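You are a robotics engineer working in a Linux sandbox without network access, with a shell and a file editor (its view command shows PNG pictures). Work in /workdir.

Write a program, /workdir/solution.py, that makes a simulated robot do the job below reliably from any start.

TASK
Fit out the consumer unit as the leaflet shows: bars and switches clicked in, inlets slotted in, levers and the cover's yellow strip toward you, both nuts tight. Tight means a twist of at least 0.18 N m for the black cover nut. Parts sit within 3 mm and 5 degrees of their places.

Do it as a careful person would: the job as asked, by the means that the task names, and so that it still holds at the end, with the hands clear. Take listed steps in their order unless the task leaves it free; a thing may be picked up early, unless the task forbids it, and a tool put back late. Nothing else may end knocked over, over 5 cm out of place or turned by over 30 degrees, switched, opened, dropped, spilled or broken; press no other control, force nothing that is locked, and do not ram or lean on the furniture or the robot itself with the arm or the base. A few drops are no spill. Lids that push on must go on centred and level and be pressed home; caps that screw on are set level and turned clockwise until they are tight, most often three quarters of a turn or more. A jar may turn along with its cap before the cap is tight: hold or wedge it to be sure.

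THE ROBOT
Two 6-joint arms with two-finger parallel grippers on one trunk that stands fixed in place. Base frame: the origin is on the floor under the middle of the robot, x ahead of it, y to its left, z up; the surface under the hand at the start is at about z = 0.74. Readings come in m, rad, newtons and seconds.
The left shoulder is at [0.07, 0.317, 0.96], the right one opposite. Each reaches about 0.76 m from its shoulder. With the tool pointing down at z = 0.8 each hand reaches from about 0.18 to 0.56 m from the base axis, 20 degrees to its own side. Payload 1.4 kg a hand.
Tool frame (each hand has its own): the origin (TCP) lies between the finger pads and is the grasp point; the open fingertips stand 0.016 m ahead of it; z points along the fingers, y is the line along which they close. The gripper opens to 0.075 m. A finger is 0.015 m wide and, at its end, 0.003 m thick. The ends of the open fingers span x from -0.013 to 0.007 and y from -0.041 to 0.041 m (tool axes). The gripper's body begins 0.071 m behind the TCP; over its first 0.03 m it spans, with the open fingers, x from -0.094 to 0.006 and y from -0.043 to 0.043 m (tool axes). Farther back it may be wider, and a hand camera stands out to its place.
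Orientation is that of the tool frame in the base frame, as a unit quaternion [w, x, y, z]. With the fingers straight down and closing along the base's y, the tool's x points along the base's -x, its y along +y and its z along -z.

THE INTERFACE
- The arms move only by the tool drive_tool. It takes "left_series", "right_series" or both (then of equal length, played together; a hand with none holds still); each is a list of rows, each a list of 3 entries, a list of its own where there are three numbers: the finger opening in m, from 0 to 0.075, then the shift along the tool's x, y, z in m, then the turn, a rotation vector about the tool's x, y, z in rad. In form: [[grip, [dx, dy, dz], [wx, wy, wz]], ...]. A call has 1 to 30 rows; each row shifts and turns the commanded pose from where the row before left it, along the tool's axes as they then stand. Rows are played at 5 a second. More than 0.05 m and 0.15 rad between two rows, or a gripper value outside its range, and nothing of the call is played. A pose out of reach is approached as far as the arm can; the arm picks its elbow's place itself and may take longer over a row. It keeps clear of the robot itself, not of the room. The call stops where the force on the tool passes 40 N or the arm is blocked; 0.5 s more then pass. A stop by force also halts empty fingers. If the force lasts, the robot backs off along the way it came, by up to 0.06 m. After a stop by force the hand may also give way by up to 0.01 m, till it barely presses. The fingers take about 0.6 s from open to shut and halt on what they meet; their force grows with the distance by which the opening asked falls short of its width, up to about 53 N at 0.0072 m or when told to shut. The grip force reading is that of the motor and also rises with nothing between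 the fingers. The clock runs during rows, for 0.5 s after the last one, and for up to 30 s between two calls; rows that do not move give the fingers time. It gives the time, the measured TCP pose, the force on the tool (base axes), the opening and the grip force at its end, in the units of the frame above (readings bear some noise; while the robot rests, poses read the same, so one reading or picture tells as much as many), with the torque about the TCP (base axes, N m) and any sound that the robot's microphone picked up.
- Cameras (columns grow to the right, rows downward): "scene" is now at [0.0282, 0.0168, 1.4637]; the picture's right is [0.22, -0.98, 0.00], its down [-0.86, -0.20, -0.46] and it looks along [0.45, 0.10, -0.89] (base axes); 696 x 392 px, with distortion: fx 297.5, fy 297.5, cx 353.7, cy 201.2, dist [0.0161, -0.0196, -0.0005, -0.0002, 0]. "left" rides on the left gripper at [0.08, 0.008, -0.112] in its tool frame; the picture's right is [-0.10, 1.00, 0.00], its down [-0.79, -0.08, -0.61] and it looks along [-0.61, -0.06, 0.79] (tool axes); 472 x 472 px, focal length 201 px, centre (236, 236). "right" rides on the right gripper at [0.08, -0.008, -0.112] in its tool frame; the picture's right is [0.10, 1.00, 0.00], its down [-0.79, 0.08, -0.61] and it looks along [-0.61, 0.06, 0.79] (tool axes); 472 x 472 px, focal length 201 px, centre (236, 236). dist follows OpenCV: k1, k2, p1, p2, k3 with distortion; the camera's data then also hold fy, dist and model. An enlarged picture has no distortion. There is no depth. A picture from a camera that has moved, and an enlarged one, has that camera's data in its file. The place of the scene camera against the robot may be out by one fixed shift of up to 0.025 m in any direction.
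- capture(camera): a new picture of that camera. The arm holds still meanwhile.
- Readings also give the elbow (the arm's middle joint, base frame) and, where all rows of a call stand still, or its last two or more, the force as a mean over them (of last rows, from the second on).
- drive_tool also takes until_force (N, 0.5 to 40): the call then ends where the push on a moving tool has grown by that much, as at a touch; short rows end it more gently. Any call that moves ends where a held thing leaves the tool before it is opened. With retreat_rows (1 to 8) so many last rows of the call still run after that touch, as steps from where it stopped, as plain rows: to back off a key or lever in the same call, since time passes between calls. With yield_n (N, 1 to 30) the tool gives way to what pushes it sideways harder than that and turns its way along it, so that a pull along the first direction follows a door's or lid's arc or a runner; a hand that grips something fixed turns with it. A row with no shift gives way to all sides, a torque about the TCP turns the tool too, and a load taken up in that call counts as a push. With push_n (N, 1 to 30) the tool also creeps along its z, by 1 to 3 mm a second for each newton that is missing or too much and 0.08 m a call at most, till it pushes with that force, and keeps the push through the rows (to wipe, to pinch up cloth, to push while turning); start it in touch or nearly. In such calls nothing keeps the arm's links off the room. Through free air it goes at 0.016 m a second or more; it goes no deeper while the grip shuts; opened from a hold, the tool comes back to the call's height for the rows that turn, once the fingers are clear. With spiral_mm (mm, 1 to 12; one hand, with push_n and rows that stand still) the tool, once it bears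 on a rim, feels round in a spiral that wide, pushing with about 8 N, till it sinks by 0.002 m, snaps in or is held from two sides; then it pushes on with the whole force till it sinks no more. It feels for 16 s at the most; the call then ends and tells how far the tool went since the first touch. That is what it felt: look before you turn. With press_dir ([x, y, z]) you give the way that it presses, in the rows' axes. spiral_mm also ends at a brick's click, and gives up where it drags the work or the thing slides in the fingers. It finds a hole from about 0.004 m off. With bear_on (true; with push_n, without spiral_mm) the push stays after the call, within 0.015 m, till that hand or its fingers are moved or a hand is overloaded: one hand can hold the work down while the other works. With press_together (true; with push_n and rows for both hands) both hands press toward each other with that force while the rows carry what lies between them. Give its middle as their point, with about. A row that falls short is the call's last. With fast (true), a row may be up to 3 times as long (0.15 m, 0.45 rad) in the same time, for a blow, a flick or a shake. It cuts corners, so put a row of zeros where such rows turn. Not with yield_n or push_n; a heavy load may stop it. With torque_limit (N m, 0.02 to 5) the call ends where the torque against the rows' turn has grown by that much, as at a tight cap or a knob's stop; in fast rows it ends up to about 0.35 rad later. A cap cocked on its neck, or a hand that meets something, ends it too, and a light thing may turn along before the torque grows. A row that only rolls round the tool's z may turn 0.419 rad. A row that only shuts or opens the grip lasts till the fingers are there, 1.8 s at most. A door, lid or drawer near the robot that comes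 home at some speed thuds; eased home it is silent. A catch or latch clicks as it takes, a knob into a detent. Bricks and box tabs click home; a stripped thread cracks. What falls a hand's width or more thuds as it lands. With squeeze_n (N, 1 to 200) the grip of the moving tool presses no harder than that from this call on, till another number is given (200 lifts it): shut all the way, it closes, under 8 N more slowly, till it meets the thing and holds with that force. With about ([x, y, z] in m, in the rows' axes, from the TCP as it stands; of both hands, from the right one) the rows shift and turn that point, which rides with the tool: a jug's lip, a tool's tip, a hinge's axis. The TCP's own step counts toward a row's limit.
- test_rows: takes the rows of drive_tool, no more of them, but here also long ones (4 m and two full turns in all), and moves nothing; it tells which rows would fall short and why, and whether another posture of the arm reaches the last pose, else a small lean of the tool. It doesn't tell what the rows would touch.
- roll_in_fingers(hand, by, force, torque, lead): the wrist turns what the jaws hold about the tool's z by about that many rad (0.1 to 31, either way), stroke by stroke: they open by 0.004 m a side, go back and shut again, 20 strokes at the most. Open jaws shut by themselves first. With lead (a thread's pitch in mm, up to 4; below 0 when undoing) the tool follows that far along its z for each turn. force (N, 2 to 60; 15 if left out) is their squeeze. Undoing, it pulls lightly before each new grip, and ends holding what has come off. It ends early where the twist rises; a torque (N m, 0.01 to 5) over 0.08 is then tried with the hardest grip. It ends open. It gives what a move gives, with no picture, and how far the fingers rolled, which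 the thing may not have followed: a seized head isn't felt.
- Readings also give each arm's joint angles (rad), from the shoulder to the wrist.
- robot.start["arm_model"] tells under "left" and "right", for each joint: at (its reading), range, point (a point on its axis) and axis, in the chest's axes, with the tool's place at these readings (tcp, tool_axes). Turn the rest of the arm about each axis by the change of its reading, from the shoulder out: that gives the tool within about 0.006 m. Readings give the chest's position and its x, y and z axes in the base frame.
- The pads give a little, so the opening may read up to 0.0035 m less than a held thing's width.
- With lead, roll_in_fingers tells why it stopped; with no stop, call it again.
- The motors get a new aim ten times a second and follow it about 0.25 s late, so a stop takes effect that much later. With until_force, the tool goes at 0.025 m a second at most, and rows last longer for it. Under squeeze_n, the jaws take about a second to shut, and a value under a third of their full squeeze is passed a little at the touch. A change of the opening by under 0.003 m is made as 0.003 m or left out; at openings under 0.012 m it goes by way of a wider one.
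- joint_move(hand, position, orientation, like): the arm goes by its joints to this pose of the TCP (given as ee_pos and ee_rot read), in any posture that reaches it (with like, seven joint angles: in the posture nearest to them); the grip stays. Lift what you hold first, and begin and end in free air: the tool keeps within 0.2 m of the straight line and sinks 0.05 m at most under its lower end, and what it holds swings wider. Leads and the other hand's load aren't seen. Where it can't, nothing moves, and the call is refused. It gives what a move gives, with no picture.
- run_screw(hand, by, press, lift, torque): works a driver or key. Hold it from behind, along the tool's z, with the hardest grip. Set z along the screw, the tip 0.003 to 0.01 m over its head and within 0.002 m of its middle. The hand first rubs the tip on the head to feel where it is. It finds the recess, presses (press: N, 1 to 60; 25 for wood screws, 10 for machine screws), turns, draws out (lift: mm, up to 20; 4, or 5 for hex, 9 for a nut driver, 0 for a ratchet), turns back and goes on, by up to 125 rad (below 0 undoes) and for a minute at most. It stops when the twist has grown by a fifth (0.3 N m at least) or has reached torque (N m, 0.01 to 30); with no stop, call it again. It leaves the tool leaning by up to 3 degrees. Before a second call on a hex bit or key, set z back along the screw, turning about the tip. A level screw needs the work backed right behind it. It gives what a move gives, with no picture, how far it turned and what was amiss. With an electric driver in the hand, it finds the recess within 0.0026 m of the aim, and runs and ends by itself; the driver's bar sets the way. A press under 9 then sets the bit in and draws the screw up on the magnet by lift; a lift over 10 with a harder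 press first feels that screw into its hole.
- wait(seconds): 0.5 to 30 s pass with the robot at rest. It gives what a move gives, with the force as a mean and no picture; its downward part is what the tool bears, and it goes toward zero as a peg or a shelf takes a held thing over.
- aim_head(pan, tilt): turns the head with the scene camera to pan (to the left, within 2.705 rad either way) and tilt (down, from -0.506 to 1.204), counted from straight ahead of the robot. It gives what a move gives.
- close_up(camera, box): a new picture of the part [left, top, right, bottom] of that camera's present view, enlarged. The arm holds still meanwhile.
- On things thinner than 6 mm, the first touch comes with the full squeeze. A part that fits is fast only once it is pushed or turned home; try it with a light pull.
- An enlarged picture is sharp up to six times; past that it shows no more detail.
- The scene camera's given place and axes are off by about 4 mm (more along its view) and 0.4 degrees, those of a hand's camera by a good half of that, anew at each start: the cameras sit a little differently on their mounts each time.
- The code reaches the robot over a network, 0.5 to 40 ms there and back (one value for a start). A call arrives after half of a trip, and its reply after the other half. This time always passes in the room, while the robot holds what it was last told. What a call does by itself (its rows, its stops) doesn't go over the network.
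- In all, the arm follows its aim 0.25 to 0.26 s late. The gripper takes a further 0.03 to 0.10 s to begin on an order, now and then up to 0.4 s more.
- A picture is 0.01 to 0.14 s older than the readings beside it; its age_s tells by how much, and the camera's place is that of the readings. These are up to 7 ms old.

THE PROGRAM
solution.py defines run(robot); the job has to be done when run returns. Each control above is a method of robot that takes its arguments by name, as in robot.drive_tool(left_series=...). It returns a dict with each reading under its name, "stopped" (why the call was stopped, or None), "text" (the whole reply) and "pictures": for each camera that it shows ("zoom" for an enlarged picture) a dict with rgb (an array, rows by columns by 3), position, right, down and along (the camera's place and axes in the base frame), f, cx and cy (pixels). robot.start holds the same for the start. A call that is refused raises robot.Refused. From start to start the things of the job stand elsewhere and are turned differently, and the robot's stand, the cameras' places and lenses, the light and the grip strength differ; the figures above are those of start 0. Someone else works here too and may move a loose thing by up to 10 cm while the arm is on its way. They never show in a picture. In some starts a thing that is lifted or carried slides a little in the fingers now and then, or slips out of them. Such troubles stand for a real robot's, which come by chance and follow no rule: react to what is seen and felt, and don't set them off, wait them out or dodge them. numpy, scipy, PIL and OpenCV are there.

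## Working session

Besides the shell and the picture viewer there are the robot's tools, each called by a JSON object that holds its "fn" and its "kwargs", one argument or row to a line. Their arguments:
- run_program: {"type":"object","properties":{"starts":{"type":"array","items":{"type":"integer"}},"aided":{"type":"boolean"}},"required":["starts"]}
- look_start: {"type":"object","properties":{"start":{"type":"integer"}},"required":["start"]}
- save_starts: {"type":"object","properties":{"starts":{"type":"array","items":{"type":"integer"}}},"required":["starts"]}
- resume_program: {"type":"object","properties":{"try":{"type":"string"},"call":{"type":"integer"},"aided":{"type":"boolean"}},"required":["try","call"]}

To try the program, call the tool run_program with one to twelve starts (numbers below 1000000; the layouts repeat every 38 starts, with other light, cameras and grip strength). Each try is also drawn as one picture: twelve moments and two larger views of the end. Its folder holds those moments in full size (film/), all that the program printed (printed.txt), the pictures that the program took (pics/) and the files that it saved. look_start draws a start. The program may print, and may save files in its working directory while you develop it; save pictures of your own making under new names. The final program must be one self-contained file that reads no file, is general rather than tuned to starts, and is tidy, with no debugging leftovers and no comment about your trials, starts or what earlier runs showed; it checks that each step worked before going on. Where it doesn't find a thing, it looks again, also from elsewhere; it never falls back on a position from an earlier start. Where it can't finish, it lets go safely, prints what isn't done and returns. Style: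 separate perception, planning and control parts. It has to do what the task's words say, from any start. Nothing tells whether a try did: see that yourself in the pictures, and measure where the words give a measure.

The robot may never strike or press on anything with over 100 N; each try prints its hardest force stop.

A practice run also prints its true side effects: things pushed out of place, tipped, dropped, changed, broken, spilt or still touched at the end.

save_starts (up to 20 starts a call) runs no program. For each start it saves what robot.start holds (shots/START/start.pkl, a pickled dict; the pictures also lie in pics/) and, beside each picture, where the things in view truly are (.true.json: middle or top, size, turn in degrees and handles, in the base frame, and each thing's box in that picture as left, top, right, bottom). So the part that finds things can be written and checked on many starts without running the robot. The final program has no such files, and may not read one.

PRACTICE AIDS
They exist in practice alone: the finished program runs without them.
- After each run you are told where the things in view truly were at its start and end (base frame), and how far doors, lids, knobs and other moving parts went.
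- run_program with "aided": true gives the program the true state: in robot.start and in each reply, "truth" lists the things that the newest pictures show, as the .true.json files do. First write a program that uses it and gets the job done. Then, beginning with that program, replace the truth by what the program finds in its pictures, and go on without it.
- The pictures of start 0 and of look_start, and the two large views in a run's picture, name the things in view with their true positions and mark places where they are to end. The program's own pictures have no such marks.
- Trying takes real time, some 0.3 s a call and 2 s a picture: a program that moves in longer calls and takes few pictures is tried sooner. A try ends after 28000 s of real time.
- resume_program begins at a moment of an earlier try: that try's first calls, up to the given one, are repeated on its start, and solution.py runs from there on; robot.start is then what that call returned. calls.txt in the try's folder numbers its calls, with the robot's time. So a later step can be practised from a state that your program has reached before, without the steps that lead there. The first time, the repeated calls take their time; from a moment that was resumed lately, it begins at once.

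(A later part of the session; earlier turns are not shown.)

View /tmp/m.png

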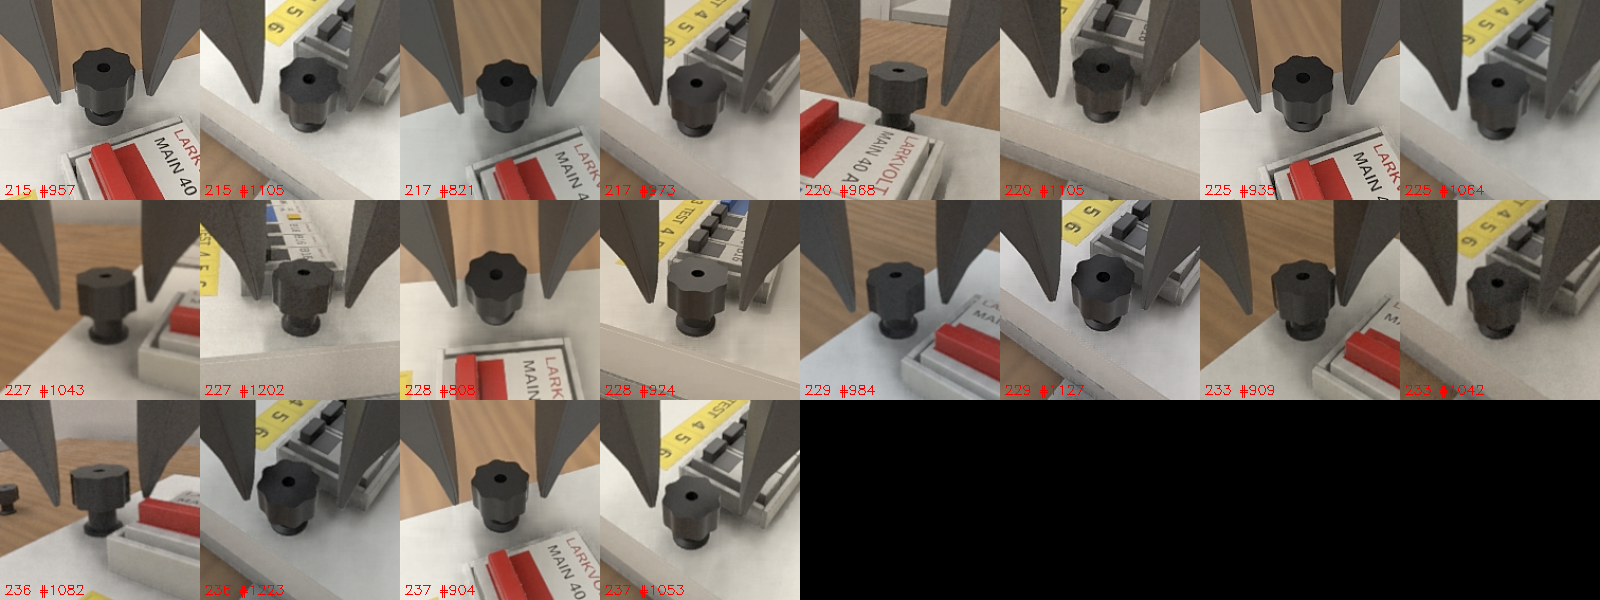

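{"fn": "run_program", "kwargs": {
  "starts": [239,240,241,242,243,244,245]
}}

```text
start 239: the program ran to its end; ended at 1856 s after 1028 calls; force stops 0; side effects: none; picture: runs/067_start239/film.png
truly, at the start (base frame, m): cable inlet middle [0.629, 0.03, 0.758], turned -123.0 degrees; cable inlet middle [0.391, -0.28, 0.758], turned 161.0 degrees; cable inlet middle [0.271, -0.053, 0.758], turned 74.0 degrees; cable inlet middle [0.344, -0.216, 0.758], turned 59.0 degrees; white front cover middle [0.432, -0.48, 0.763], turned 141.0 degrees; red main switch middle [0.734, 0.317, 0.758], turned 144.0 degrees; blue earth leakage switch middle [0.71, 0.23, 0.758], turned -98.0 degrees; narrow circuit breaker middle [0.624, 0.115, 0.776], turned -101.0 degrees; narrow circuit breaker middle [0.572, 0.302, 0.776], turned -108.0 degrees; narrow circuit breaker middle [0.509, 0.259, 0.776], turned -99.0 degrees; blue earth leakage switch middle [0.581, 0.412, 0.758], turned 110.0 degrees; narrow circuit breaker middle [0.398, 0.182, 0.776], turned -105.0 degrees; narrow circuit breaker middle [0.511, 0.168, 0.776], turned -102.0 degrees; narrow circuit breaker middle [0.336, 0.033, 0.776], turned -117.0 degrees; green earth bar middle [0.373, 0.253, 0.746], turned 6.0 degrees; blue neutral bar middle [0.444, 0.335, 0.746], turned -126.0 degrees
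truly, at the end (base frame, m): cable inlet middle [0.542, -0.205, 0.762], turned 76.0 degrees; cable inlet middle [0.567, -0.096, 0.762], turned 77.0 degrees; white front cover middle [0.483, -0.105, 0.785], turned -103.0 degrees; red main switch middle [0.503, -0.017, 0.783], turned -103.0 degrees; blue earth leakage switch middle [0.475, -0.141, 0.783], turned -103.0 degrees; narrow circuit breaker middle [0.46, -0.203, 0.783], turned -103.0 degrees; narrow circuit breaker middle [0.464, -0.186, 0.783], turned -103.0 degrees; narrow circuit breaker middle [0.481, -0.115, 0.783], turned -103.0 degrees; blue earth leakage switch middle [0.495, -0.052, 0.783], turned -102.0 degrees; narrow circuit breaker middle [0.485, -0.097, 0.783], turned -103.0 degrees; narrow circuit breaker middle [0.468, -0.168, 0.783], turned -103.0 degrees; narrow circuit breaker middle [0.489, -0.079, 0.783], turned -103.0 degrees; green earth bar middle [0.436, -0.013, 0.756], turned -103.0 degrees; blue neutral bar middle [0.418, -0.091, 0.756], turned -103.0 degrees; blue neutral bar middle [0.401, -0.169, 0.756], turned -103.0 degrees; black cover nut middle [0.513, 0.029, 0.809], turned -78.0 degrees
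Setback at the main switch (part 8): the leakage switch is no longer where it was.
The consumer unit is fitted out.

start 240: the program ran to its end; ended at 1943 s after 1094 calls; force stops 0; side effects: none; picture: runs/067_start240/film.png
truly, at the start (base frame, m): cable inlet middle [0.299, 0.185, 0.758], turned 86.0 degrees; cable inlet middle [0.316, 0.105, 0.758], turned 123.0 degrees; cable inlet middle [0.347, 0.046, 0.758], turned 173.0 degrees; cable inlet middle [0.316, 0.004, 0.758], turned 126.0 degrees; white front cover middle [0.383, -0.412, 0.763], turned 147.0 degrees; red main switch middle [0.696, 0.432, 0.758], turned 106.0 degrees; blue earth leakage switch middle [0.709, 0.135, 0.758], turned 6.0 degrees; narrow circuit breaker middle [0.6, 0.146, 0.776], turned -117.0 degrees; narrow circuit breaker middle [0.571, 0.349, 0.776], turned -98.0 degrees; narrow circuit breaker middle [0.541, 0.309, 0.776], turned -96.0 degrees; blue earth leakage switch middle [0.668, 0.268, 0.758], turned 147.0 degrees; narrow circuit breaker middle [0.49, 0.276, 0.776], turned -98.0 degrees; narrow circuit breaker middle [0.364, 0.18, 0.776], turned -67.0 degrees; narrow circuit breaker middle [0.489, 0.179, 0.776], turned -108.0 degrees; green earth bar middle [0.362, 0.375, 0.746], turned 116.0 degrees; blue neutral bar middle [0.471, 0.371, 0.746], turned -116.0 degrees
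truly, at the end (base frame, m): cable inlet middle [0.554, -0.15, 0.762], turned 80.0 degrees; white front cover middle [0.49, -0.052, 0.785], turned -100.0 degrees; red main switch middle [0.506, 0.037, 0.783], turned -100.0 degrees; blue earth leakage switch middle [0.484, -0.089, 0.783], turned -100.0 degrees; narrow circuit breaker middle [0.479, -0.116, 0.783], turned -100.0 degrees; narrow circuit breaker middle [0.473, -0.152, 0.783], turned -100.0 degrees; narrow circuit breaker middle [0.476, -0.134, 0.783], turned -100.0 degrees; blue earth leakage switch middle [0.5, 0.001, 0.783], turned -100.0 degrees; narrow circuit breaker middle [0.492, -0.044, 0.783], turned -100.0 degrees; narrow circuit breaker middle [0.495, -0.026, 0.783], turned -100.0 degrees; narrow circuit breaker middle [0.489, -0.062, 0.783], turned -100.0 degrees; green earth bar middle [0.44, 0.037, 0.756], turned 80.0 degrees; blue neutral bar middle [0.425, -0.041, 0.756], turned -100.0 degrees; blue neutral bar middle [0.411, -0.12, 0.756], turned 80.0 degrees; black cover nut middle [0.515, 0.083, 0.809], turned -151.0 degrees; black cover nut middle [0.466, -0.189, 0.809], turned -32.0 degrees
The consumer unit is fitted out.

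start 241: the program ran to its end; ended at 1659 s after 949 calls; force stops 0; side effects: none; picture: runs/067_start241/film.png
truly, at the start (base frame, m): cable inlet middle [0.219, 0.078, 0.758], turned -147.0 degrees; cable inlet middle [0.219, -0.004, 0.758], turned 58.0 degrees; cable inlet middle [0.258, -0.176, 0.758], turned -45.0 degrees; cable inlet middle [0.268, -0.235, 0.758], turned 127.0 degrees; white front cover middle [0.469, -0.473, 0.763], turned -166.0 degrees; red main switch middle [0.58, 0.449, 0.758], turned 180.0 degrees; blue earth leakage switch middle [0.561, 0.327, 0.758], turned 6.0 degrees; narrow circuit breaker middle [0.576, 0.059, 0.776], turned -94.0 degrees; narrow circuit breaker middle [0.474, 0.211, 0.776], turned -77.0 degrees; narrow circuit breaker middle [0.381, 0.318, 0.776], turned -124.0 degrees; blue earth leakage switch middle [0.261, 0.266, 0.758], turned 43.0 degrees; narrow circuit breaker middle [0.404, 0.258, 0.776], turned -94.0 degrees; narrow circuit breaker middle [0.373, 0.184, 0.776], turned -91.0 degrees; narrow circuit breaker middle [0.414, 0.14, 0.776], turned -81.0 degrees; green earth bar middle [0.242, -0.08, 0.746], turned 146.0 degrees; blue neutral bar middle [0.198, 0.408, 0.746], turned 136.0 degrees
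truly, at the end (base frame, m): white front cover middle [0.41, -0.073, 0.785], turned -91.0 degrees; red main switch middle [0.411, 0.017, 0.783], turned -91.0 degrees; blue earth leakage switch middle [0.409, -0.11, 0.783], turned -91.0 degrees; narrow circuit breaker middle [0.408, -0.174, 0.783], turned -91.0 degrees; narrow circuit breaker middle [0.409, -0.083, 0.783], turned -91.0 degrees; narrow circuit breaker middle [0.408, -0.155, 0.783], turned -91.0 degrees; blue earth leakage switch middle [0.41, -0.019, 0.783], turned -91.0 degrees; narrow circuit breaker middle [0.408, -0.137, 0.783], turned -91.0 degrees; narrow circuit breaker middle [0.41, -0.046, 0.783], turned -92.0 degrees; narrow circuit breaker middle [0.41, -0.064, 0.783], turned -91.0 degrees; blue neutral bar middle [0.343, -0.072, 0.756], turned -91.0 degrees; blue neutral bar middle [0.342, -0.152, 0.756], turned -90.0 degrees; black cover nut middle [0.412, 0.065, 0.809], turned -35.0 degrees; black cover nut middle [0.407, -0.211, 0.809], turned -102.0 degrees
Setback at the leakage switch (part 9): the leakage switch is no longer where it was.
The consumer unit is fitted out.

start 242: the program ran to its end; ended at 1802 s after 1036 calls; force stops 0; side effects: none; picture: runs/067_start242/film.png
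truly, at the start (base frame, m): cable inlet middle [0.269, 0.278, 0.758], turned 143.0 degrees; cable inlet middle [0.353, 0.297, 0.758], turned 104.0 degrees; cable inlet middle [0.283, -0.11, 0.758], turned -97.0 degrees; cable inlet middle [0.254, -0.058, 0.758], turned -98.0 degrees; white front cover middle [0.322, -0.421, 0.763], turned 55.0 degrees; red main switch middle [0.474, 0.47, 0.758], turned -78.0 degrees; blue earth leakage switch middle [0.627, 0.446, 0.758], turned -48.0 degrees; narrow circuit breaker middle [0.6, 0.124, 0.776], turned -109.0 degrees; narrow circuit breaker middle [0.578, 0.344, 0.776], turned -83.0 degrees; narrow circuit breaker middle [0.475, 0.331, 0.776], turned -125.0 degrees; blue earth leakage switch middle [0.553, 0.246, 0.776], turned -82.0 degrees; narrow circuit breaker middle [0.435, 0.269, 0.776], turned -80.0 degrees; narrow circuit breaker middle [0.432, 0.209, 0.776], turned -106.0 degrees; narrow circuit breaker middle [0.424, 0.168, 0.776], turned -99.0 degrees; green earth bar middle [0.269, 0.073, 0.746], turned -175.0 degrees; blue neutral bar middle [0.36, 0.376, 0.746], turned -89.0 degrees
truly, at the end (base frame, m): cable inlet middle [0.503, -0.15, 0.762], turned 82.0 degrees; white front cover middle [0.436, -0.057, 0.785], turned -98.0 degrees; red main switch middle [0.448, 0.034, 0.783], turned -98.0 degrees; blue earth leakage switch middle [0.43, -0.092, 0.783], turned -98.0 degrees; narrow circuit breaker middle [0.421, -0.156, 0.783], turned -99.0 degrees; narrow circuit breaker middle [0.424, -0.138, 0.783], turned -98.0 degrees; narrow circuit breaker middle [0.427, -0.12, 0.783], turned -98.0 degrees; blue earth leakage switch middle [0.443, -0.002, 0.783], turned -98.0 degrees; narrow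 circuit breaker middle [0.439, -0.029, 0.783], turned -98.0 degrees; narrow circuit breaker middle [0.434, -0.065, 0.783], turned -98.0 degrees; narrow circuit breaker middle [0.437, -0.047, 0.783], turned -98.0 degrees; blue neutral bar middle [0.359, -0.126, 0.756], turned 82.0 degrees; black cover nut middle [0.416, -0.193, 0.809], turned -171.0 degrees; black cover nut middle [0.455, 0.08, 0.809], turned -133.0 degrees
Setback at the breaker (part 16): the right arm fell short: stopped in row 5 (right hand): the held thing left the tool; the commanded pose is now the measured one.
Setback at the breaker (part 16): the right arm fell short: stopped in row 8 (right hand): the held thing left the tool; the commanded pose is now the measured one.
The consumer unit is fitted out.

start 243: the program ran to its end; ended at 2010 s after 1141 calls; force stops 0; side effects: none; picture: runs/067_start243/film.png
truly, at the start (base frame, m): cable inlet middle [0.389, -0.179, 0.758], turned -171.0 degrees; cable inlet middle [0.359, -0.003, 0.758], turned -116.0 degrees; cable inlet middle [0.309, -0.057, 0.758], turned -110.0 degrees; cable inlet middle [0.393, -0.073, 0.758], turned 171.0 degrees; white front cover middle [0.521, -0.362, 0.763], turned 170.0 degrees; red main switch middle [0.747, 0.353, 0.758], turned 3.0 degrees; blue earth leakage switch middle [0.494, 0.462, 0.758], turned -127.0 degrees; narrow circuit breaker middle [0.713, 0.135, 0.776], turned -82.0 degrees; narrow circuit breaker middle [0.498, 0.378, 0.776], turned -90.0 degrees; narrow circuit breaker middle [0.485, 0.332, 0.776], turned -78.0 degrees; blue earth leakage switch middle [0.382, 0.325, 0.758], turned 174.0 degrees; narrow circuit breaker middle [0.499, 0.277, 0.776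], turned -78.0 degrees; narrow circuit breaker middle [0.624, 0.204, 0.776], turned -103.0 degrees; narrow circuit breaker middle [0.407, 0.153, 0.776], turned -92.0 degrees; green earth bar middle [0.388, 0.073, 0.746], turned -101.0 degrees; blue neutral bar middle [0.605, 0.304, 0.746], turned 131.0 degrees
truly, at the end (base frame, m): cable inlet middle [0.619, -0.069, 0.762], turned -91.0 degrees; cable inlet middle [0.62, 0.042, 0.762], turned -90.0 degrees; white front cover middle [0.539, -0.042, 0.785], turned -91.0 degrees; red main switch middle [0.54, 0.05, 0.783], turned -90.0 degrees; blue earth leakage switch middle [0.539, -0.077, 0.783], turned -91.0 degrees; narrow circuit breaker middle [0.538, -0.141, 0.783], turned -91.0 degrees; narrow circuit breaker middle [0.539, -0.105, 0.783], turned -91.0 degrees; narrow circuit breaker middle [0.54, -0.032, 0.783], turned -91.0 degrees; blue earth leakage switch middle [0.54, 0.014, 0.783], turned -91.0 degrees; narrow circuit breaker middle [0.539, -0.05, 0.783], turned -91.0 degrees; narrow circuit breaker middle [0.539, -0.123, 0.783], turned -91.0 degrees; narrow circuit breaker middle [0.54, -0.014, 0.783], turned -90.0 degrees; green earth bar middle [0.474, 0.04, 0.756], turned 90.0 degrees; blue neutral bar middle [0.473, -0.12, 0.756], turned -91.0 degrees; black cover nut middle [0.541, 0.097, 0.809], turned -145.0 degrees; black cover nut middle [0.538, -0.179, 0.809], turned 49.0 degrees
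The consumer unit is fitted out.

start 244: the program ran to its end; ended at 1774 s after 985 calls; force stops 0; side effects: none; picture: runs/067_start244/film.png
truly, at the start (base frame, m): cable inlet middle [0.347, 0.245, 0.758], turned 84.0 degrees; cable inlet middle [0.283, -0.022, 0.758], turned 58.0 degrees; cable inlet middle [0.263, 0.118, 0.758], turned 156.0 degrees; cable inlet middle [0.346, 0.015, 0.758], turned -35.0 degrees; white front cover middle [0.444, -0.288, 0.763], turned -165.0 degrees; red main switch middle [0.675, 0.502, 0.758], turned -85.0 degrees; blue earth leakage switch middle [0.378, 0.617, 0.758], turned 74.0 degrees; narrow circuit breaker middle [0.535, 0.287, 0.776], turned -84.0 degrees; narrow circuit breaker middle [0.531, 0.385, 0.776], turned -70.0 degrees; narrow circuit breaker middle [0.402, 0.451, 0.776], turned -83.0 degrees; blue earth leakage switch middle [0.649, 0.275, 0.758], turned -9.0 degrees; narrow circuit breaker middle [0.384, 0.4, 0.776], turned -100.0 degrees; narrow circuit breaker middle [0.42, 0.336, 0.776], turned -89.0 degrees; narrow circuit breaker middle [0.434, 0.268, 0.776], turned -68.0 degrees; green earth bar middle [0.413, 0.533, 0.746], turned -162.0 degrees; blue neutral bar middle [0.276, 0.416, 0.746], turned 15.0 degrees
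truly, at the end (base frame, m): cable inlet middle [0.553, 0.152, 0.762], turned -88.0 degrees; white front cover middle [0.477, 0.065, 0.785], turned -88.0 degrees; red main switch middle [0.473, 0.155, 0.783], turned -88.0 degrees; blue earth leakage switch middle [0.474, 0.119, 0.783], turned -88.0 degrees; narrow circuit breaker middle [0.48, -0.017, 0.783], turned -88.0 degrees; narrow circuit breaker middle [0.479, 0.001, 0.783], turned -88.0 degrees; narrow circuit breaker middle [0.477, 0.055, 0.783], turned -88.0 degrees; blue earth leakage switch middle [0.478, 0.028, 0.783], turned -88.0 degrees; narrow circuit breaker middle [0.481, -0.036, 0.783], turned -88.0 degrees; narrow circuit breaker middle [0.475, 0.092, 0.783], turned -88.0 degrees; narrow circuit breaker middle [0.476, 0.074, 0.783], turned -88.0 degrees; green earth bar middle [0.407, 0.142, 0.756], turned 92.0 degrees; blue neutral bar middle [0.414, -0.018, 0.756], turned -87.0 degrees; black cover nut middle [0.482, -0.073, 0.809], turned -20.0 degrees; black cover nut middle [0.471, 0.202, 0.809], turned -66.0 degrees
Setback at the neutral bar (part 3): the fingers did not close on the neutral bar.
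The consumer unit is fitted out.

start 245: the program ran to its end; ended at 1655 s after 921 calls; force stops 0; side effects: none; picture: runs/067_start245/film.png
truly, at the start (base frame, m): cable inlet middle [0.204, 0.008, 0.758], turned -57.0 degrees; cable inlet middle [0.271, -0.018, 0.758], turned -160.0 degrees; cable inlet middle [0.215, -0.076, 0.758], turned -39.0 degrees; cable inlet middle [0.487, -0.195, 0.758], turned -127.0 degrees; white front cover middle [0.323, -0.447, 0.763], turned -97.0 degrees; red main switch middle [0.588, 0.3, 0.758], turned 120.0 degrees; blue earth leakage switch middle [0.694, 0.214, 0.758], turned -112.0 degrees; narrow circuit breaker middle [0.511, 0.132, 0.776], turned -137.0 degrees; narrow circuit breaker middle [0.443, 0.38, 0.776], turned -119.0 degrees; narrow circuit breaker middle [0.458, 0.308, 0.776], turned -101.0 degrees; blue earth leakage switch middle [0.579, 0.207, 0.776], turned -99.0 degrees; narrow circuit breaker middle [0.45, 0.251, 0.776], turned -86.0 degrees; narrow circuit breaker middle [0.429, 0.204, 0.776], turned -98.0 degrees; narrow circuit breaker middle [0.377, 0.174, 0.776], turned -103.0 degrees; green earth bar middle [0.318, 0.277, 0.746], turned 26.0 degrees; blue neutral bar middle [0.254, 0.139, 0.746], turned 151.0 degrees
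truly, at the end (base frame, m): white front cover middle [0.406, -0.069, 0.785], turned -103.0 degrees; red main switch middle [0.426, 0.019, 0.783], turned -103.0 degrees; blue earth leakage switch middle [0.397, -0.105, 0.783], turned -103.0 degrees; narrow circuit breaker middle [0.386, -0.149, 0.783], turned -103.0 degrees; narrow circuit breaker middle [0.382, -0.167, 0.783], turned -103.0 degrees; narrow circuit breaker middle [0.39, -0.132, 0.783], turned -103.0 degrees; blue earth leakage switch middle [0.418, -0.017, 0.783], turned -103.0 degrees; narrow circuit breaker middle [0.403, -0.078, 0.783], turned -103.0 degrees; narrow circuit breaker middle [0.407, -0.061, 0.783], turned -104.0 degrees; narrow circuit breaker middle [0.411, -0.043, 0.783], turned -104.0 degrees; green earth bar middle [0.359, 0.023, 0.756], turned -103.0 degrees; blue neutral bar middle [0.341, -0.054, 0.756], turned -103.0 degrees; blue neutral bar middle [0.322, -0.132, 0.756], turned 76.0 degrees; black cover nut middle [0.437, 0.065, 0.809], turned 128.0 degrees; black cover nut middle [0.373, -0.204, 0.809], turned 86.0 degrees
Setback at the breaker (part 12): the left arm fell short: stopped in row 6 (left hand): the held thing left the tool; the commanded pose is now the measured one.
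The consumer unit is fitted out.
```

{"fn": "run_program", "kwargs": {
  "starts": [246,247,248,249,250,251,252]
}}

```text
start 246: the program ran to its end; ended at 4514 s after 1818 calls; force stops 0; side effects: none; picture: runs/068_start246/film.png
truly, at the start (base frame, m): cable inlet middle [0.422, -0.098, 0.758], turned -75.0 degrees; cable inlet middle [0.513, -0.247, 0.758], turned -18.0 degrees; cable inlet middle [0.494, -0.19, 0.758], turned -118.0 degrees; cable inlet middle [0.386, -0.041, 0.758], turned 137.0 degrees; white front cover middle [0.618, -0.418, 0.763], turned 29.0 degrees; red main switch middle [0.48, 0.425, 0.758], turned 102.0 degrees; blue earth leakage switch middle [0.635, 0.4, 0.758], turned 84.0 degrees; narrow circuit breaker middle [0.695, 0.145, 0.776], turned -92.0 degrees; narrow circuit breaker middle [0.52, 0.352, 0.776], turned -93.0 degrees; narrow circuit breaker middle [0.546, 0.309, 0.776], turned -75.0 degrees; blue earth leakage switch middle [0.706, 0.251, 0.758], turned -158.0 degrees; narrow circuit breaker middle [0.489, 0.245, 0.776], turned -103.0 degrees; narrow circuit breaker middle [0.386, 0.132, 0.776], turned -73.0 degrees; narrow circuit breaker middle [0.545, 0.167, 0.776], turned -72.0 degrees; green earth bar middle [0.413, 0.044, 0.746], turned 159.0 degrees; blue neutral bar middle [0.404, 0.27, 0.746], turned 96.0 degrees
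truly, at the end (base frame, m): cable inlet middle [0.66, 0.033, 0.762], turned -81.0 degrees; cable inlet middle [0.688, -0.133, 0.762], turned -80.0 degrees; cable inlet middle [0.679, -0.077, 0.762], turned -81.0 degrees; cable inlet middle [0.67, -0.022, 0.762], turned 99.0 degrees; white front cover middle [0.618, -0.418, 0.763], turned 29.0 degrees; red main switch middle [0.581, 0.027, 0.783], turned -80.0 degrees; blue earth leakage switch middle [0.587, -0.009, 0.783], turned -80.0 degrees; narrow circuit breaker middle [0.609, -0.144, 0.783], turned -80.0 degrees; narrow circuit breaker middle [0.208, -0.051, 0.055], turned 153.0 degrees; narrow circuit breaker middle [0.606, -0.126, 0.783], turned -80.0 degrees; blue earth leakage switch middle [0.602, -0.099, 0.783], turned -80.0 degrees; narrow circuit breaker middle [0.594, -0.054, 0.783], turned -81.0 degrees; narrow circuit breaker middle [0.591, -0.036, 0.783], turned -80.0 degrees; narrow circuit breaker middle [0.597, -0.072, 0.783], turned -81.0 degrees; green earth bar middle [0.517, 0.005, 0.756], turned -81.0 degrees; blue neutral bar middle [0.544, -0.153, 0.756], turned 100.0 degrees
Setback at the neutral bar (part 2): the nut is no longer where it was.
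Setback at the main switch (part 8): the main switch does not click in.
Setback at the breaker (part 12): the right arm fell short: stopped in row 11 (right hand): the held thing left the tool; the commanded pose is now the measured one.
Setback at the breaker (part 16): no breaker is within reach.
Setback at the breaker (part 16): no breaker is within reach.
Setback at the breaker (part 16): no breaker is within reach.
Setback at the breaker (part 16): no breaker is within reach.
Setback at the breaker (part 16): no breaker is within reach.
Setback at the breaker (part 16): no breaker is within reach.
Setback at the breaker (part 16): no breaker is within reach.
Setback at the breaker (part 16): no breaker is within reach.
Setback at the breaker (part 16): no breaker is within reach.
Setback at the breaker (part 16): no breaker is within reach.
Setback at the breaker (part 16): no breaker is within reach.
Setback at the breaker (part 16): no breaker is within reach.
Setback at the breaker (part 16): no breaker is within reach.
Setback at the breaker (part 16): no breaker is within reach.
Setback at the breaker (part 16): no breaker is within reach.
Setback at the breaker (part 16): no breaker is within reach.
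Setback at the breaker (part 16): no breaker is within reach.
Setback at the breaker (part 16): no breaker is within reach.
Stopping: no breaker is within reach.
Not done: breaker (part 16), cover (part 17), nut (part 18), nut (part 19).

start 247: the program ran to its end; ended at 1883 s after 1036 calls; force stops 0; side effects: none; picture: runs/068_start247/film.png
truly, at the start (base frame, m): cable inlet middle [0.29, -0.318, 0.758], turned 41.0 degrees; cable inlet middle [0.343, -0.206, 0.758], turned 99.0 degrees; cable inlet middle [0.352, -0.292, 0.758], turned 39.0 degrees; cable inlet middle [0.464, -0.321, 0.758], turned 157.0 degrees; white front cover middle [0.529, -0.477, 0.763], turned -12.0 degrees; red main switch middle [0.348, 0.159, 0.758], turned -28.0 degrees; blue earth leakage switch middle [0.59, 0.259, 0.776], turned -85.0 degrees; narrow circuit breaker middle [0.661, 0.005, 0.776], turned -58.0 degrees; narrow circuit breaker middle [0.423, 0.317, 0.776], turned -83.0 degrees; narrow circuit breaker middle [0.475, 0.234, 0.776], turned -87.0 degrees; blue earth leakage switch middle [0.639, 0.168, 0.758], turned -84.0 degrees; narrow circuit breaker middle [0.469, 0.197, 0.776], turned -93.0 degrees; narrow circuit breaker middle [0.515, 0.131, 0.776], turned -76.0 degrees; narrow circuit breaker middle [0.524, 0.078, 0.776], turned -82.0 degrees; green earth bar middle [0.322, 0.304, 0.746], turned -133.0 degrees; blue neutral bar middle [0.378, 0.407, 0.746], turned 150.0 degrees
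truly, at the end (base frame, m): cable inlet middle [0.586, -0.046, 0.762], turned 90.0 degrees; white front cover middle [0.506, -0.131, 0.785], turned -90.0 degrees; red main switch middle [0.506, -0.039, 0.783], turned -90.0 degrees; blue earth leakage switch middle [0.506, -0.075, 0.783], turned -90.0 degrees; narrow circuit breaker middle [0.506, -0.23, 0.783], turned -90.0 degrees; narrow circuit breaker middle [0.506, -0.103, 0.783], turned -90.0 degrees; narrow circuit breaker middle [0.506, -0.139, 0.783], turned -90.0 degrees; blue earth leakage switch middle [0.506, -0.166, 0.783], turned -90.0 degrees; narrow circuit breaker middle [0.506, -0.121, 0.783], turned -90.0 degrees; narrow circuit breaker middle [0.506, -0.194, 0.783], turned -90.0 degrees; narrow circuit breaker middle [0.506, -0.212, 0.783], turned -91.0 degrees; black cover nut middle [0.506, 0.008, 0.809], turned 56.0 degrees; black cover nut middle [0.506, -0.268, 0.809], turned 113.0 degrees
The consumer unit is fitted out.

start 248: the program ran to its end; ended at 1988 s after 1112 calls; force stops 0; side effects: none; picture: runs/068_start248/film.png
truly, at the start (base frame, m): cable inlet middle [0.615, 0.277, 0.758], turned -22.0 degrees; cable inlet middle [0.369, -0.111, 0.758], turned 71.0 degrees; cable inlet middle [0.352, -0.01, 0.758], turned 99.0 degrees; cable inlet middle [0.391, 0.108, 0.758], turned 16.0 degrees; white front cover middle [0.508, -0.434, 0.763], turned 95.0 degrees; red main switch middle [0.369, 0.284, 0.758], turned 163.0 degrees; blue earth leakage switch middle [0.727, 0.272, 0.758], turned -86.0 degrees; narrow circuit breaker middle [0.621, 0.223, 0.776], turned -102.0 degrees; narrow circuit breaker middle [0.518, 0.394, 0.776],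 turned -105.0 degrees; narrow circuit breaker middle [0.518, 0.352, 0.776], turned -93.0 degrees; blue earth leakage switch middle [0.497, 0.486, 0.758], turned -169.0 degrees; narrow circuit breaker middle [0.516, 0.273, 0.776], turned -84.0 degrees; narrow circuit breaker middle [0.497, 0.229, 0.776], turned -90.0 degrees; narrow circuit breaker middle [0.518, 0.187, 0.776], turned -97.0 degrees; green earth bar middle [0.649, 0.433, 0.746], turned -87.0 degrees; blue neutral bar middle [0.426, 0.381, 0.746], turned -91.0 degrees
truly, at the end (base frame, m): cable inlet middle [0.623, -0.128, 0.762], turned -92.0 degrees; white front cover middle [0.546, -0.041, 0.785], turned -92.0 degrees; red main switch middle [0.55, 0.051, 0.782], turned -92.0 degrees; blue earth leakage switch middle [0.545, -0.077, 0.782], turned -92.0 degrees; narrow circuit breaker middle [0.542, -0.14, 0.783], turned -92.0 degrees; narrow circuit breaker middle [0.546, -0.05, 0.783], turned -93.0 degrees; narrow circuit breaker middle [0.544, -0.104, 0.783], turned -93.0 degrees; blue earth leakage switch middle [0.549, 0.014, 0.783], turned -93.0 degrees; narrow circuit breaker middle [0.547, -0.031, 0.783], turned -93.0 degrees; narrow circuit breaker middle [0.548, -0.013, 0.783], turned -93.0 degrees; narrow circuit breaker middle [0.543, -0.122, 0.783], turned -93.0 degrees; green earth bar middle [0.484, 0.042, 0.756], turned -92.0 degrees; blue neutral bar middle [0.481, -0.038, 0.756], turned -92.0 degrees; blue neutral bar middle [0.477, -0.118, 0.756], turned 88.0 degrees; black cover nut middle [0.541, -0.178, 0.809], turned -94.0 degrees; black cover nut middle [0.552, 0.097, 0.809], turned -155.0 degrees
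The consumer unit is fitted out.

start 249: the program ran to its end; ended at 1891 s after 1065 calls; force stops 0; side effects: none; picture: runs/068_start249/film.png
truly, at the start (base frame, m): cable inlet middle [0.301, -0.112, 0.758], turned -14.0 degrees; cable inlet middle [0.421, 0.297, 0.758], turned -144.0 degrees; cable inlet middle [0.364, -0.114, 0.758], turned 162.0 degrees; cable inlet middle [0.403, 0.005, 0.758], turned 53.0 degrees; white front cover middle [0.51, -0.457, 0.763], turned 83.0 degrees; red main switch middle [0.763, 0.368, 0.758], turned 65.0 degrees; blue earth leakage switch middle [0.671, 0.283, 0.776], turned -101.0 degrees; narrow circuit breaker middle [0.65, 0.173, 0.776], turned -108.0 degrees; narrow circuit breaker middle [0.604, 0.357, 0.776], turned -99.0 degrees; narrow circuit breaker middle [0.562, 0.31, 0.776], turned -106.0 degrees; blue earth leakage switch middle [0.654, 0.089, 0.758], turned 147.0 degrees; narrow circuit breaker middle [0.541, 0.255, 0.776], turned -82.0 degrees; narrow circuit breaker middle [0.372, 0.141, 0.776], turned -66.0 degrees; narrow circuit breaker middle [0.472, 0.151, 0.776], turned -92.0 degrees; green earth bar middle [0.291, 0.066, 0.746], turned 94.0 degrees; blue neutral bar middle [0.461, 0.474, 0.746], turned -85.0 degrees
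truly, at the end (base frame, m): cable inlet middle [0.598, 0.013, 0.762], turned -95.0 degrees; white front cover middle [0.511, -0.063, 0.785], turned -95.0 degrees; red main switch middle [0.519, 0.027, 0.783], turned -95.0 degrees; blue earth leakage switch middle [0.515, -0.01, 0.783], turned -95.0 degrees; narrow circuit breaker middle [0.502, -0.164, 0.783], turned -96.0 degrees; narrow circuit breaker middle [0.504, -0.146, 0.783], turned -96.0 degrees; narrow circuit breaker middle [0.505, -0.127, 0.783], turned -95.0 degrees; blue earth leakage switch middle [0.508, -0.1, 0.783], turned -95.0 degrees; narrow circuit breaker middle [0.51, -0.073, 0.783], turned -95.0 degrees; narrow circuit breaker middle [0.513, -0.037, 0.782], turned -95.0 degrees; narrow circuit breaker middle [0.512, -0.055, 0.783], turned -95.0 degrees; green earth bar middle [0.452, 0.021, 0.756], turned -95.0 degrees; blue neutral bar middle [0.445, -0.058, 0.756], turned 85.0 degrees; black cover nut middle [0.499, -0.201, 0.809], turned -3.0 degrees; black cover nut middle [0.523, 0.073, 0.809], turned -126.0 degrees
Setback at the neutral bar (part 3): the fingers did not close on the neutral bar.
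The consumer unit is fitted out.

start 250: the program ran to its end; ended at 1690 s after 950 calls; force stops 0; side effects: none; picture: runs/068_start250/film.png
truly, at the start (base frame, m): cable inlet middle [0.291, 0.169, 0.758], turned 108.0 degrees; cable inlet middle [0.234, 0.156, 0.758], turned 101.0 degrees; cable inlet middle [0.553, 0.133, 0.758], turned 144.0 degrees; cable inlet middle [0.266, 0.027, 0.758], turned -88.0 degrees; white front cover middle [0.387, -0.382, 0.763], turned -110.0 degrees; red main switch middle [0.603, 0.23, 0.758], turned -100.0 degrees; blue earth leakage switch middle [0.511, 0.412, 0.758], turned 109.0 degrees; narrow circuit breaker middle [0.507, 0.203, 0.776], turned -88.0 degrees; narrow circuit breaker middle [0.374, 0.414, 0.776], turned -87.0 degrees; narrow circuit breaker middle [0.493, 0.297, 0.776], turned -69.0 degrees; blue earth leakage switch middle [0.249, 0.349, 0.758], turned 93.0 degrees; narrow circuit breaker middle [0.363, 0.349, 0.776], turned -94.0 degrees; narrow circuit breaker middle [0.393, 0.273, 0.776], turned -88.0 degrees; narrow circuit breaker middle [0.373, 0.215, 0.776], turned -88.0 degrees; green earth bar middle [0.328, 0.276, 0.746], turned -78.0 degrees; blue neutral bar middle [0.227, 0.461, 0.746], turned -143.0 degrees
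truly, at the end (base frame, m): cable inlet middle [0.522, 0.038, 0.762], turned 92.0 degrees; cable inlet middle [0.525, -0.018, 0.762], turned 92.0 degrees; cable inlet middle [0.52, 0.093, 0.762], turned -88.0 degrees; white front cover middle [0.445, 0.007, 0.785], turned -88.0 degrees; red main switch middle [0.44, 0.097, 0.783], turned -88.0 degrees; blue earth leakage switch middle [0.442, 0.061, 0.783], turned -88.0 degrees; narrow circuit breaker middle [0.446, -0.057, 0.783], turned -88.0 degrees; narrow circuit breaker middle [0.448, -0.094, 0.783], turned -88.0 degrees; narrow circuit breaker middle [0.444, -0.003, 0.783], turned -88.0 degrees; blue earth leakage switch middle [0.445, -0.03, 0.783], turned -88.0 degrees; narrow circuit breaker middle [0.447, -0.076, 0.783], turned -88.0 degrees; narrow circuit breaker middle [0.443, 0.015, 0.783], turned -88.0 degrees; narrow circuit breaker middle [0.443, 0.034, 0.783], turned -88.0 degrees; green earth bar middle [0.375, 0.084, 0.756], turned -87.0 degrees; blue neutral bar middle [0.378, 0.004, 0.756], turned -87.0 degrees; black cover nut middle [0.438, 0.144, 0.809], turned 180.0 degrees
The consumer unit is fitted out.

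start 251: the program ran to its end; ended at 1872 s after 1018 calls; force stops 0; side effects: none; picture: runs/068_start251/film.png
truly, at the start (base frame, m): cable inlet middle [0.406, -0.119, 0.758], turned -86.0 degrees; cable inlet middle [0.483, -0.265, 0.758], turned -155.0 degrees; cable inlet middle [0.374, -0.193, 0.758], turned -161.0 degrees; cable inlet middle [0.365, 0.021, 0.758], turned 12.0 degrees; white front cover middle [0.54, -0.468, 0.763], turned 154.0 degrees; red main switch middle [0.601, 0.307, 0.776], turned -82.0 degrees; blue earth leakage switch middle [0.732, 0.273, 0.758], turned 168.0 degrees; narrow circuit breaker middle [0.596, 0.167, 0.776], turned -96.0 degrees; narrow circuit breaker middle [0.524, 0.389, 0.776], turned -91.0 degrees; narrow circuit breaker middle [0.493, 0.322, 0.776], turned -90.0 degrees; blue earth leakage switch middle [0.447, 0.467, 0.758], turned 56.0 degrees; narrow circuit breaker middle [0.442, 0.258, 0.776], turned -84.0 degrees; narrow circuit breaker middle [0.596, 0.242, 0.776], turned -71.0 degrees; narrow circuit breaker middle [0.497, 0.189, 0.776], turned -112.0 degrees; green earth bar middle [0.354, 0.224, 0.746], turned -93.0 degrees; blue neutral bar middle [0.69, 0.391, 0.746], turned 11.0 degrees
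truly, at the end (base frame, m): cable inlet middle [0.614, -0.023, 0.762], turned -90.0 degrees; cable inlet middle [0.613, -0.079, 0.762], turned -90.0 degrees; cable inlet middle [0.613, -0.135, 0.762], turned 90.0 degrees; cable inlet middle [0.614, 0.033, 0.762], turned 90.0 degrees; white front cover middle [0.533, -0.05, 0.785], turned -90.0 degrees; red main switch middle [0.534, 0.04, 0.783], turned -90.0 degrees; blue earth leakage switch middle [0.534, 0.004, 0.783], turned -90.0 degrees; narrow circuit breaker middle [0.533, -0.151, 0.783], turned -91.0 degrees; narrow circuit breaker middle [0.533, -0.114, 0.783], turned -90.0 degrees; narrow circuit breaker middle [0.533, -0.042, 0.783], turned -91.0 degrees; blue earth leakage switch middle [0.533, -0.087, 0.783], turned -90.0 degrees; narrow circuit breaker middle [0.533, -0.023, 0.783], turned -90.0 degrees; narrow circuit breaker middle [0.533, -0.133, 0.783], turned -90.0 degrees; narrow circuit breaker middle [0.533, -0.06, 0.783], turned -91.0 degrees; blue neutral bar middle [0.467, -0.05, 0.756], turned 89.0 degrees; black cover nut middle [0.534, 0.087, 0.809], turned -158.0 degrees
The consumer unit is fitted out.

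start 252: the program ran to its end; ended at 2024 s after 1098 calls; force stops 0; side effects: none; picture: runs/068_start252/film.png
truly, at the start (base frame, m): cable inlet middle [0.632, 0.019, 0.758], turned -40.0 degrees; cable inlet middle [0.286, -0.079, 0.758], turned -41.0 degrees; cable inlet middle [0.354, -0.183, 0.758], turned -36.0 degrees; cable inlet middle [0.249, -0.23, 0.758], turned -153.0 degrees; white front cover middle [0.413, -0.481, 0.763], turned -141.0 degrees; red main switch middle [0.369, 0.398, 0.758], turned -11.0 degrees; blue earth leakage switch middle [0.749, 0.302, 0.758], turned -28.0 degrees; narrow circuit breaker middle [0.614, 0.11, 0.776], turned -113.0 degrees; narrow circuit breaker middle [0.351, 0.303, 0.776], turned -86.0 degrees; narrow circuit breaker middle [0.529, 0.333, 0.776], turned -87.0 degrees; blue earth leakage switch middle [0.622, 0.238, 0.758], turned 155.0 degrees; narrow circuit breaker middle [0.45, 0.259, 0.776], turned -86.0 degrees; narrow circuit breaker middle [0.44, 0.204, 0.776], turned -80.0 degrees; narrow circuit breaker middle [0.409, 0.153, 0.776], turned -102.0 degrees; green earth bar middle [0.635, 0.464, 0.746], turned 42.0 degrees; blue neutral bar middle [0.326, 0.015, 0.746], turned -69.0 degrees
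truly, at the end (base frame, m): cable inlet middle [0.556, -0.159, 0.762], turned 83.0 degrees; cable inlet middle [0.575, 0.008, 0.762], turned 83.0 degrees; cable inlet middle [0.569, -0.047, 0.762], turned -96.0 degrees; cable inlet middle [0.562, -0.103, 0.762], turned 83.0 degrees; white front cover middle [0.486, -0.066, 0.785], turned -97.0 degrees; red main switch middle [0.496, 0.024, 0.783], turned -96.0 degrees; blue earth leakage switch middle [0.482, -0.102, 0.783], turned -96.0 degrees; narrow circuit breaker middle [0.474, -0.166, 0.783], turned -97.0 degrees; narrow circuit breaker middle [0.487, -0.057, 0.783], turned -96.0 degrees; narrow circuit breaker middle [0.477, -0.148, 0.783], turned -97.0 degrees; blue earth leakage switch middle [0.492, -0.012, 0.783], turned -96.0 degrees; narrow circuit breaker middle [0.479, -0.129, 0.783], turned -97.0 degrees; narrow circuit breaker middle [0.485, -0.075, 0.783], turned -96.0 degrees; narrow circuit breaker middle [0.489, -0.039, 0.783], turned -96.0 degrees; green earth bar middle [0.429, 0.021, 0.756], turned -97.0 degrees; blue neutral bar middle [0.42, -0.059, 0.756], turned 83.0 degrees
The consumer unit is fitted out.
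```

```bash
cd /workdir && md5sum solution.py dev/final_v3.py && wc -l solution.py && cat dev/open_unit.py && ls runs | tail -30
```

```text
f5767fc583596708e0c5fc2a841dc2db  solution.py
f5767fc583596708e0c5fc2a841dc2db  dev/final_v3.py
2730 solution.py
# last scene picture of each run in which the unit is still open: crop round the unit
import sys,glob,json,cv2,numpy as np
def load(f): return json.load(open(f)), cv2.imread(f[:-4]+'png')
def proj(d,P):
    R=np.array([d['right'],d['down'],d['along']]); L=(P-np.array(d['position']))@R.T
    return L[...,:2]/L[...,2:]*d['f']+[d['cx'],d['cy']]
out=[]
for a in sys.argv[1:]:
    run,x,y=a.split(':'); x,y=float(x),float(y)
    fs=sorted(glob.glob('/workdir/runs/%s/pics/*_zoom.json'%run),key=lambda f:int(f.split('/')[-1].split('_')[0]))
    fs=[f for f in fs if json.load(open(f))['position'][2]>1.35]
    n=lambda f:int(f.split('/')[-1].split('_')[0])
    groups=[]
    for f in fs:
        if groups and n(f)-n(groups[-1][-1])==1: groups[-1].append(f)
        else: groups.append([f])
    X,Y=np.mgrid[x+.16:x-.12:-.0007,y+.2:y-.2:-.0007]; P=np.dstack([X,Y,0*X+.75])
    for g in groups[::-1]:
        im=np.zeros(X.shape+(3,),np.uint8)
        for f in g:
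            d,rgb=load(f); cv2.remap(rgb,proj(d,P).astype(np.float32),None,cv2.INTER_CUBIC,im,cv2.BORDER_TRANSPARENT)
        b,gr,r=[im[...,k].astype(int) for k in range(3)]
        if ((gr>r+15)&(gr>b+15)).sum()>200: break
    cv2.putText(im,'%s #%d'%(run,n(g[0])),(5,18),0,.55,(0,255,255),1); out.append(cv2.resize(im,(571,400)))
while len(out)%3: out.append(0*out[0])
cv2.imwrite('/tmp/chk/open.png',np.vstack([np.hstack(out[k:k+3]) for k in range(0,len(out),3)]))
065_start223
065_start224
065_start225
065_start226
065_start227
065_start228
065_start229
065_start230
066_start231
066_start232
066_start233
066_start234
066_start235
066_start236
066_start237
066_start238
067_start239
067_start240
067_start241
067_start242
067_start243
067_start244
067_start245
068_start246
068_start247
068_start248
068_start249
068_start250
068_start251
068_start252
```

```bash
cd /workdir/runs && python3 ../dev/open_unit.py 067_start239:0.483:-0.105 067_start240:0.49:-0.052 067_start241:0.41:-0.073 067_start242:0.436:-0.057 067_start243:0.539:-0.042 067_start244:0.477:0.065 067_start245:0.406:-0.069 068_start247:0.506:-0.131 068_start248:0.546:-0.041 068_start249:0.511:-0.063 068_start250:0.445:0.007 068_start251:0.533:-0.05 068_start252:0.486:-0.066; ls -la /tmp/chk/open.png
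```

```text
-rw-r--r-- 1 agent agent 3927838 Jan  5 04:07 /tmp/chk/open.png
```

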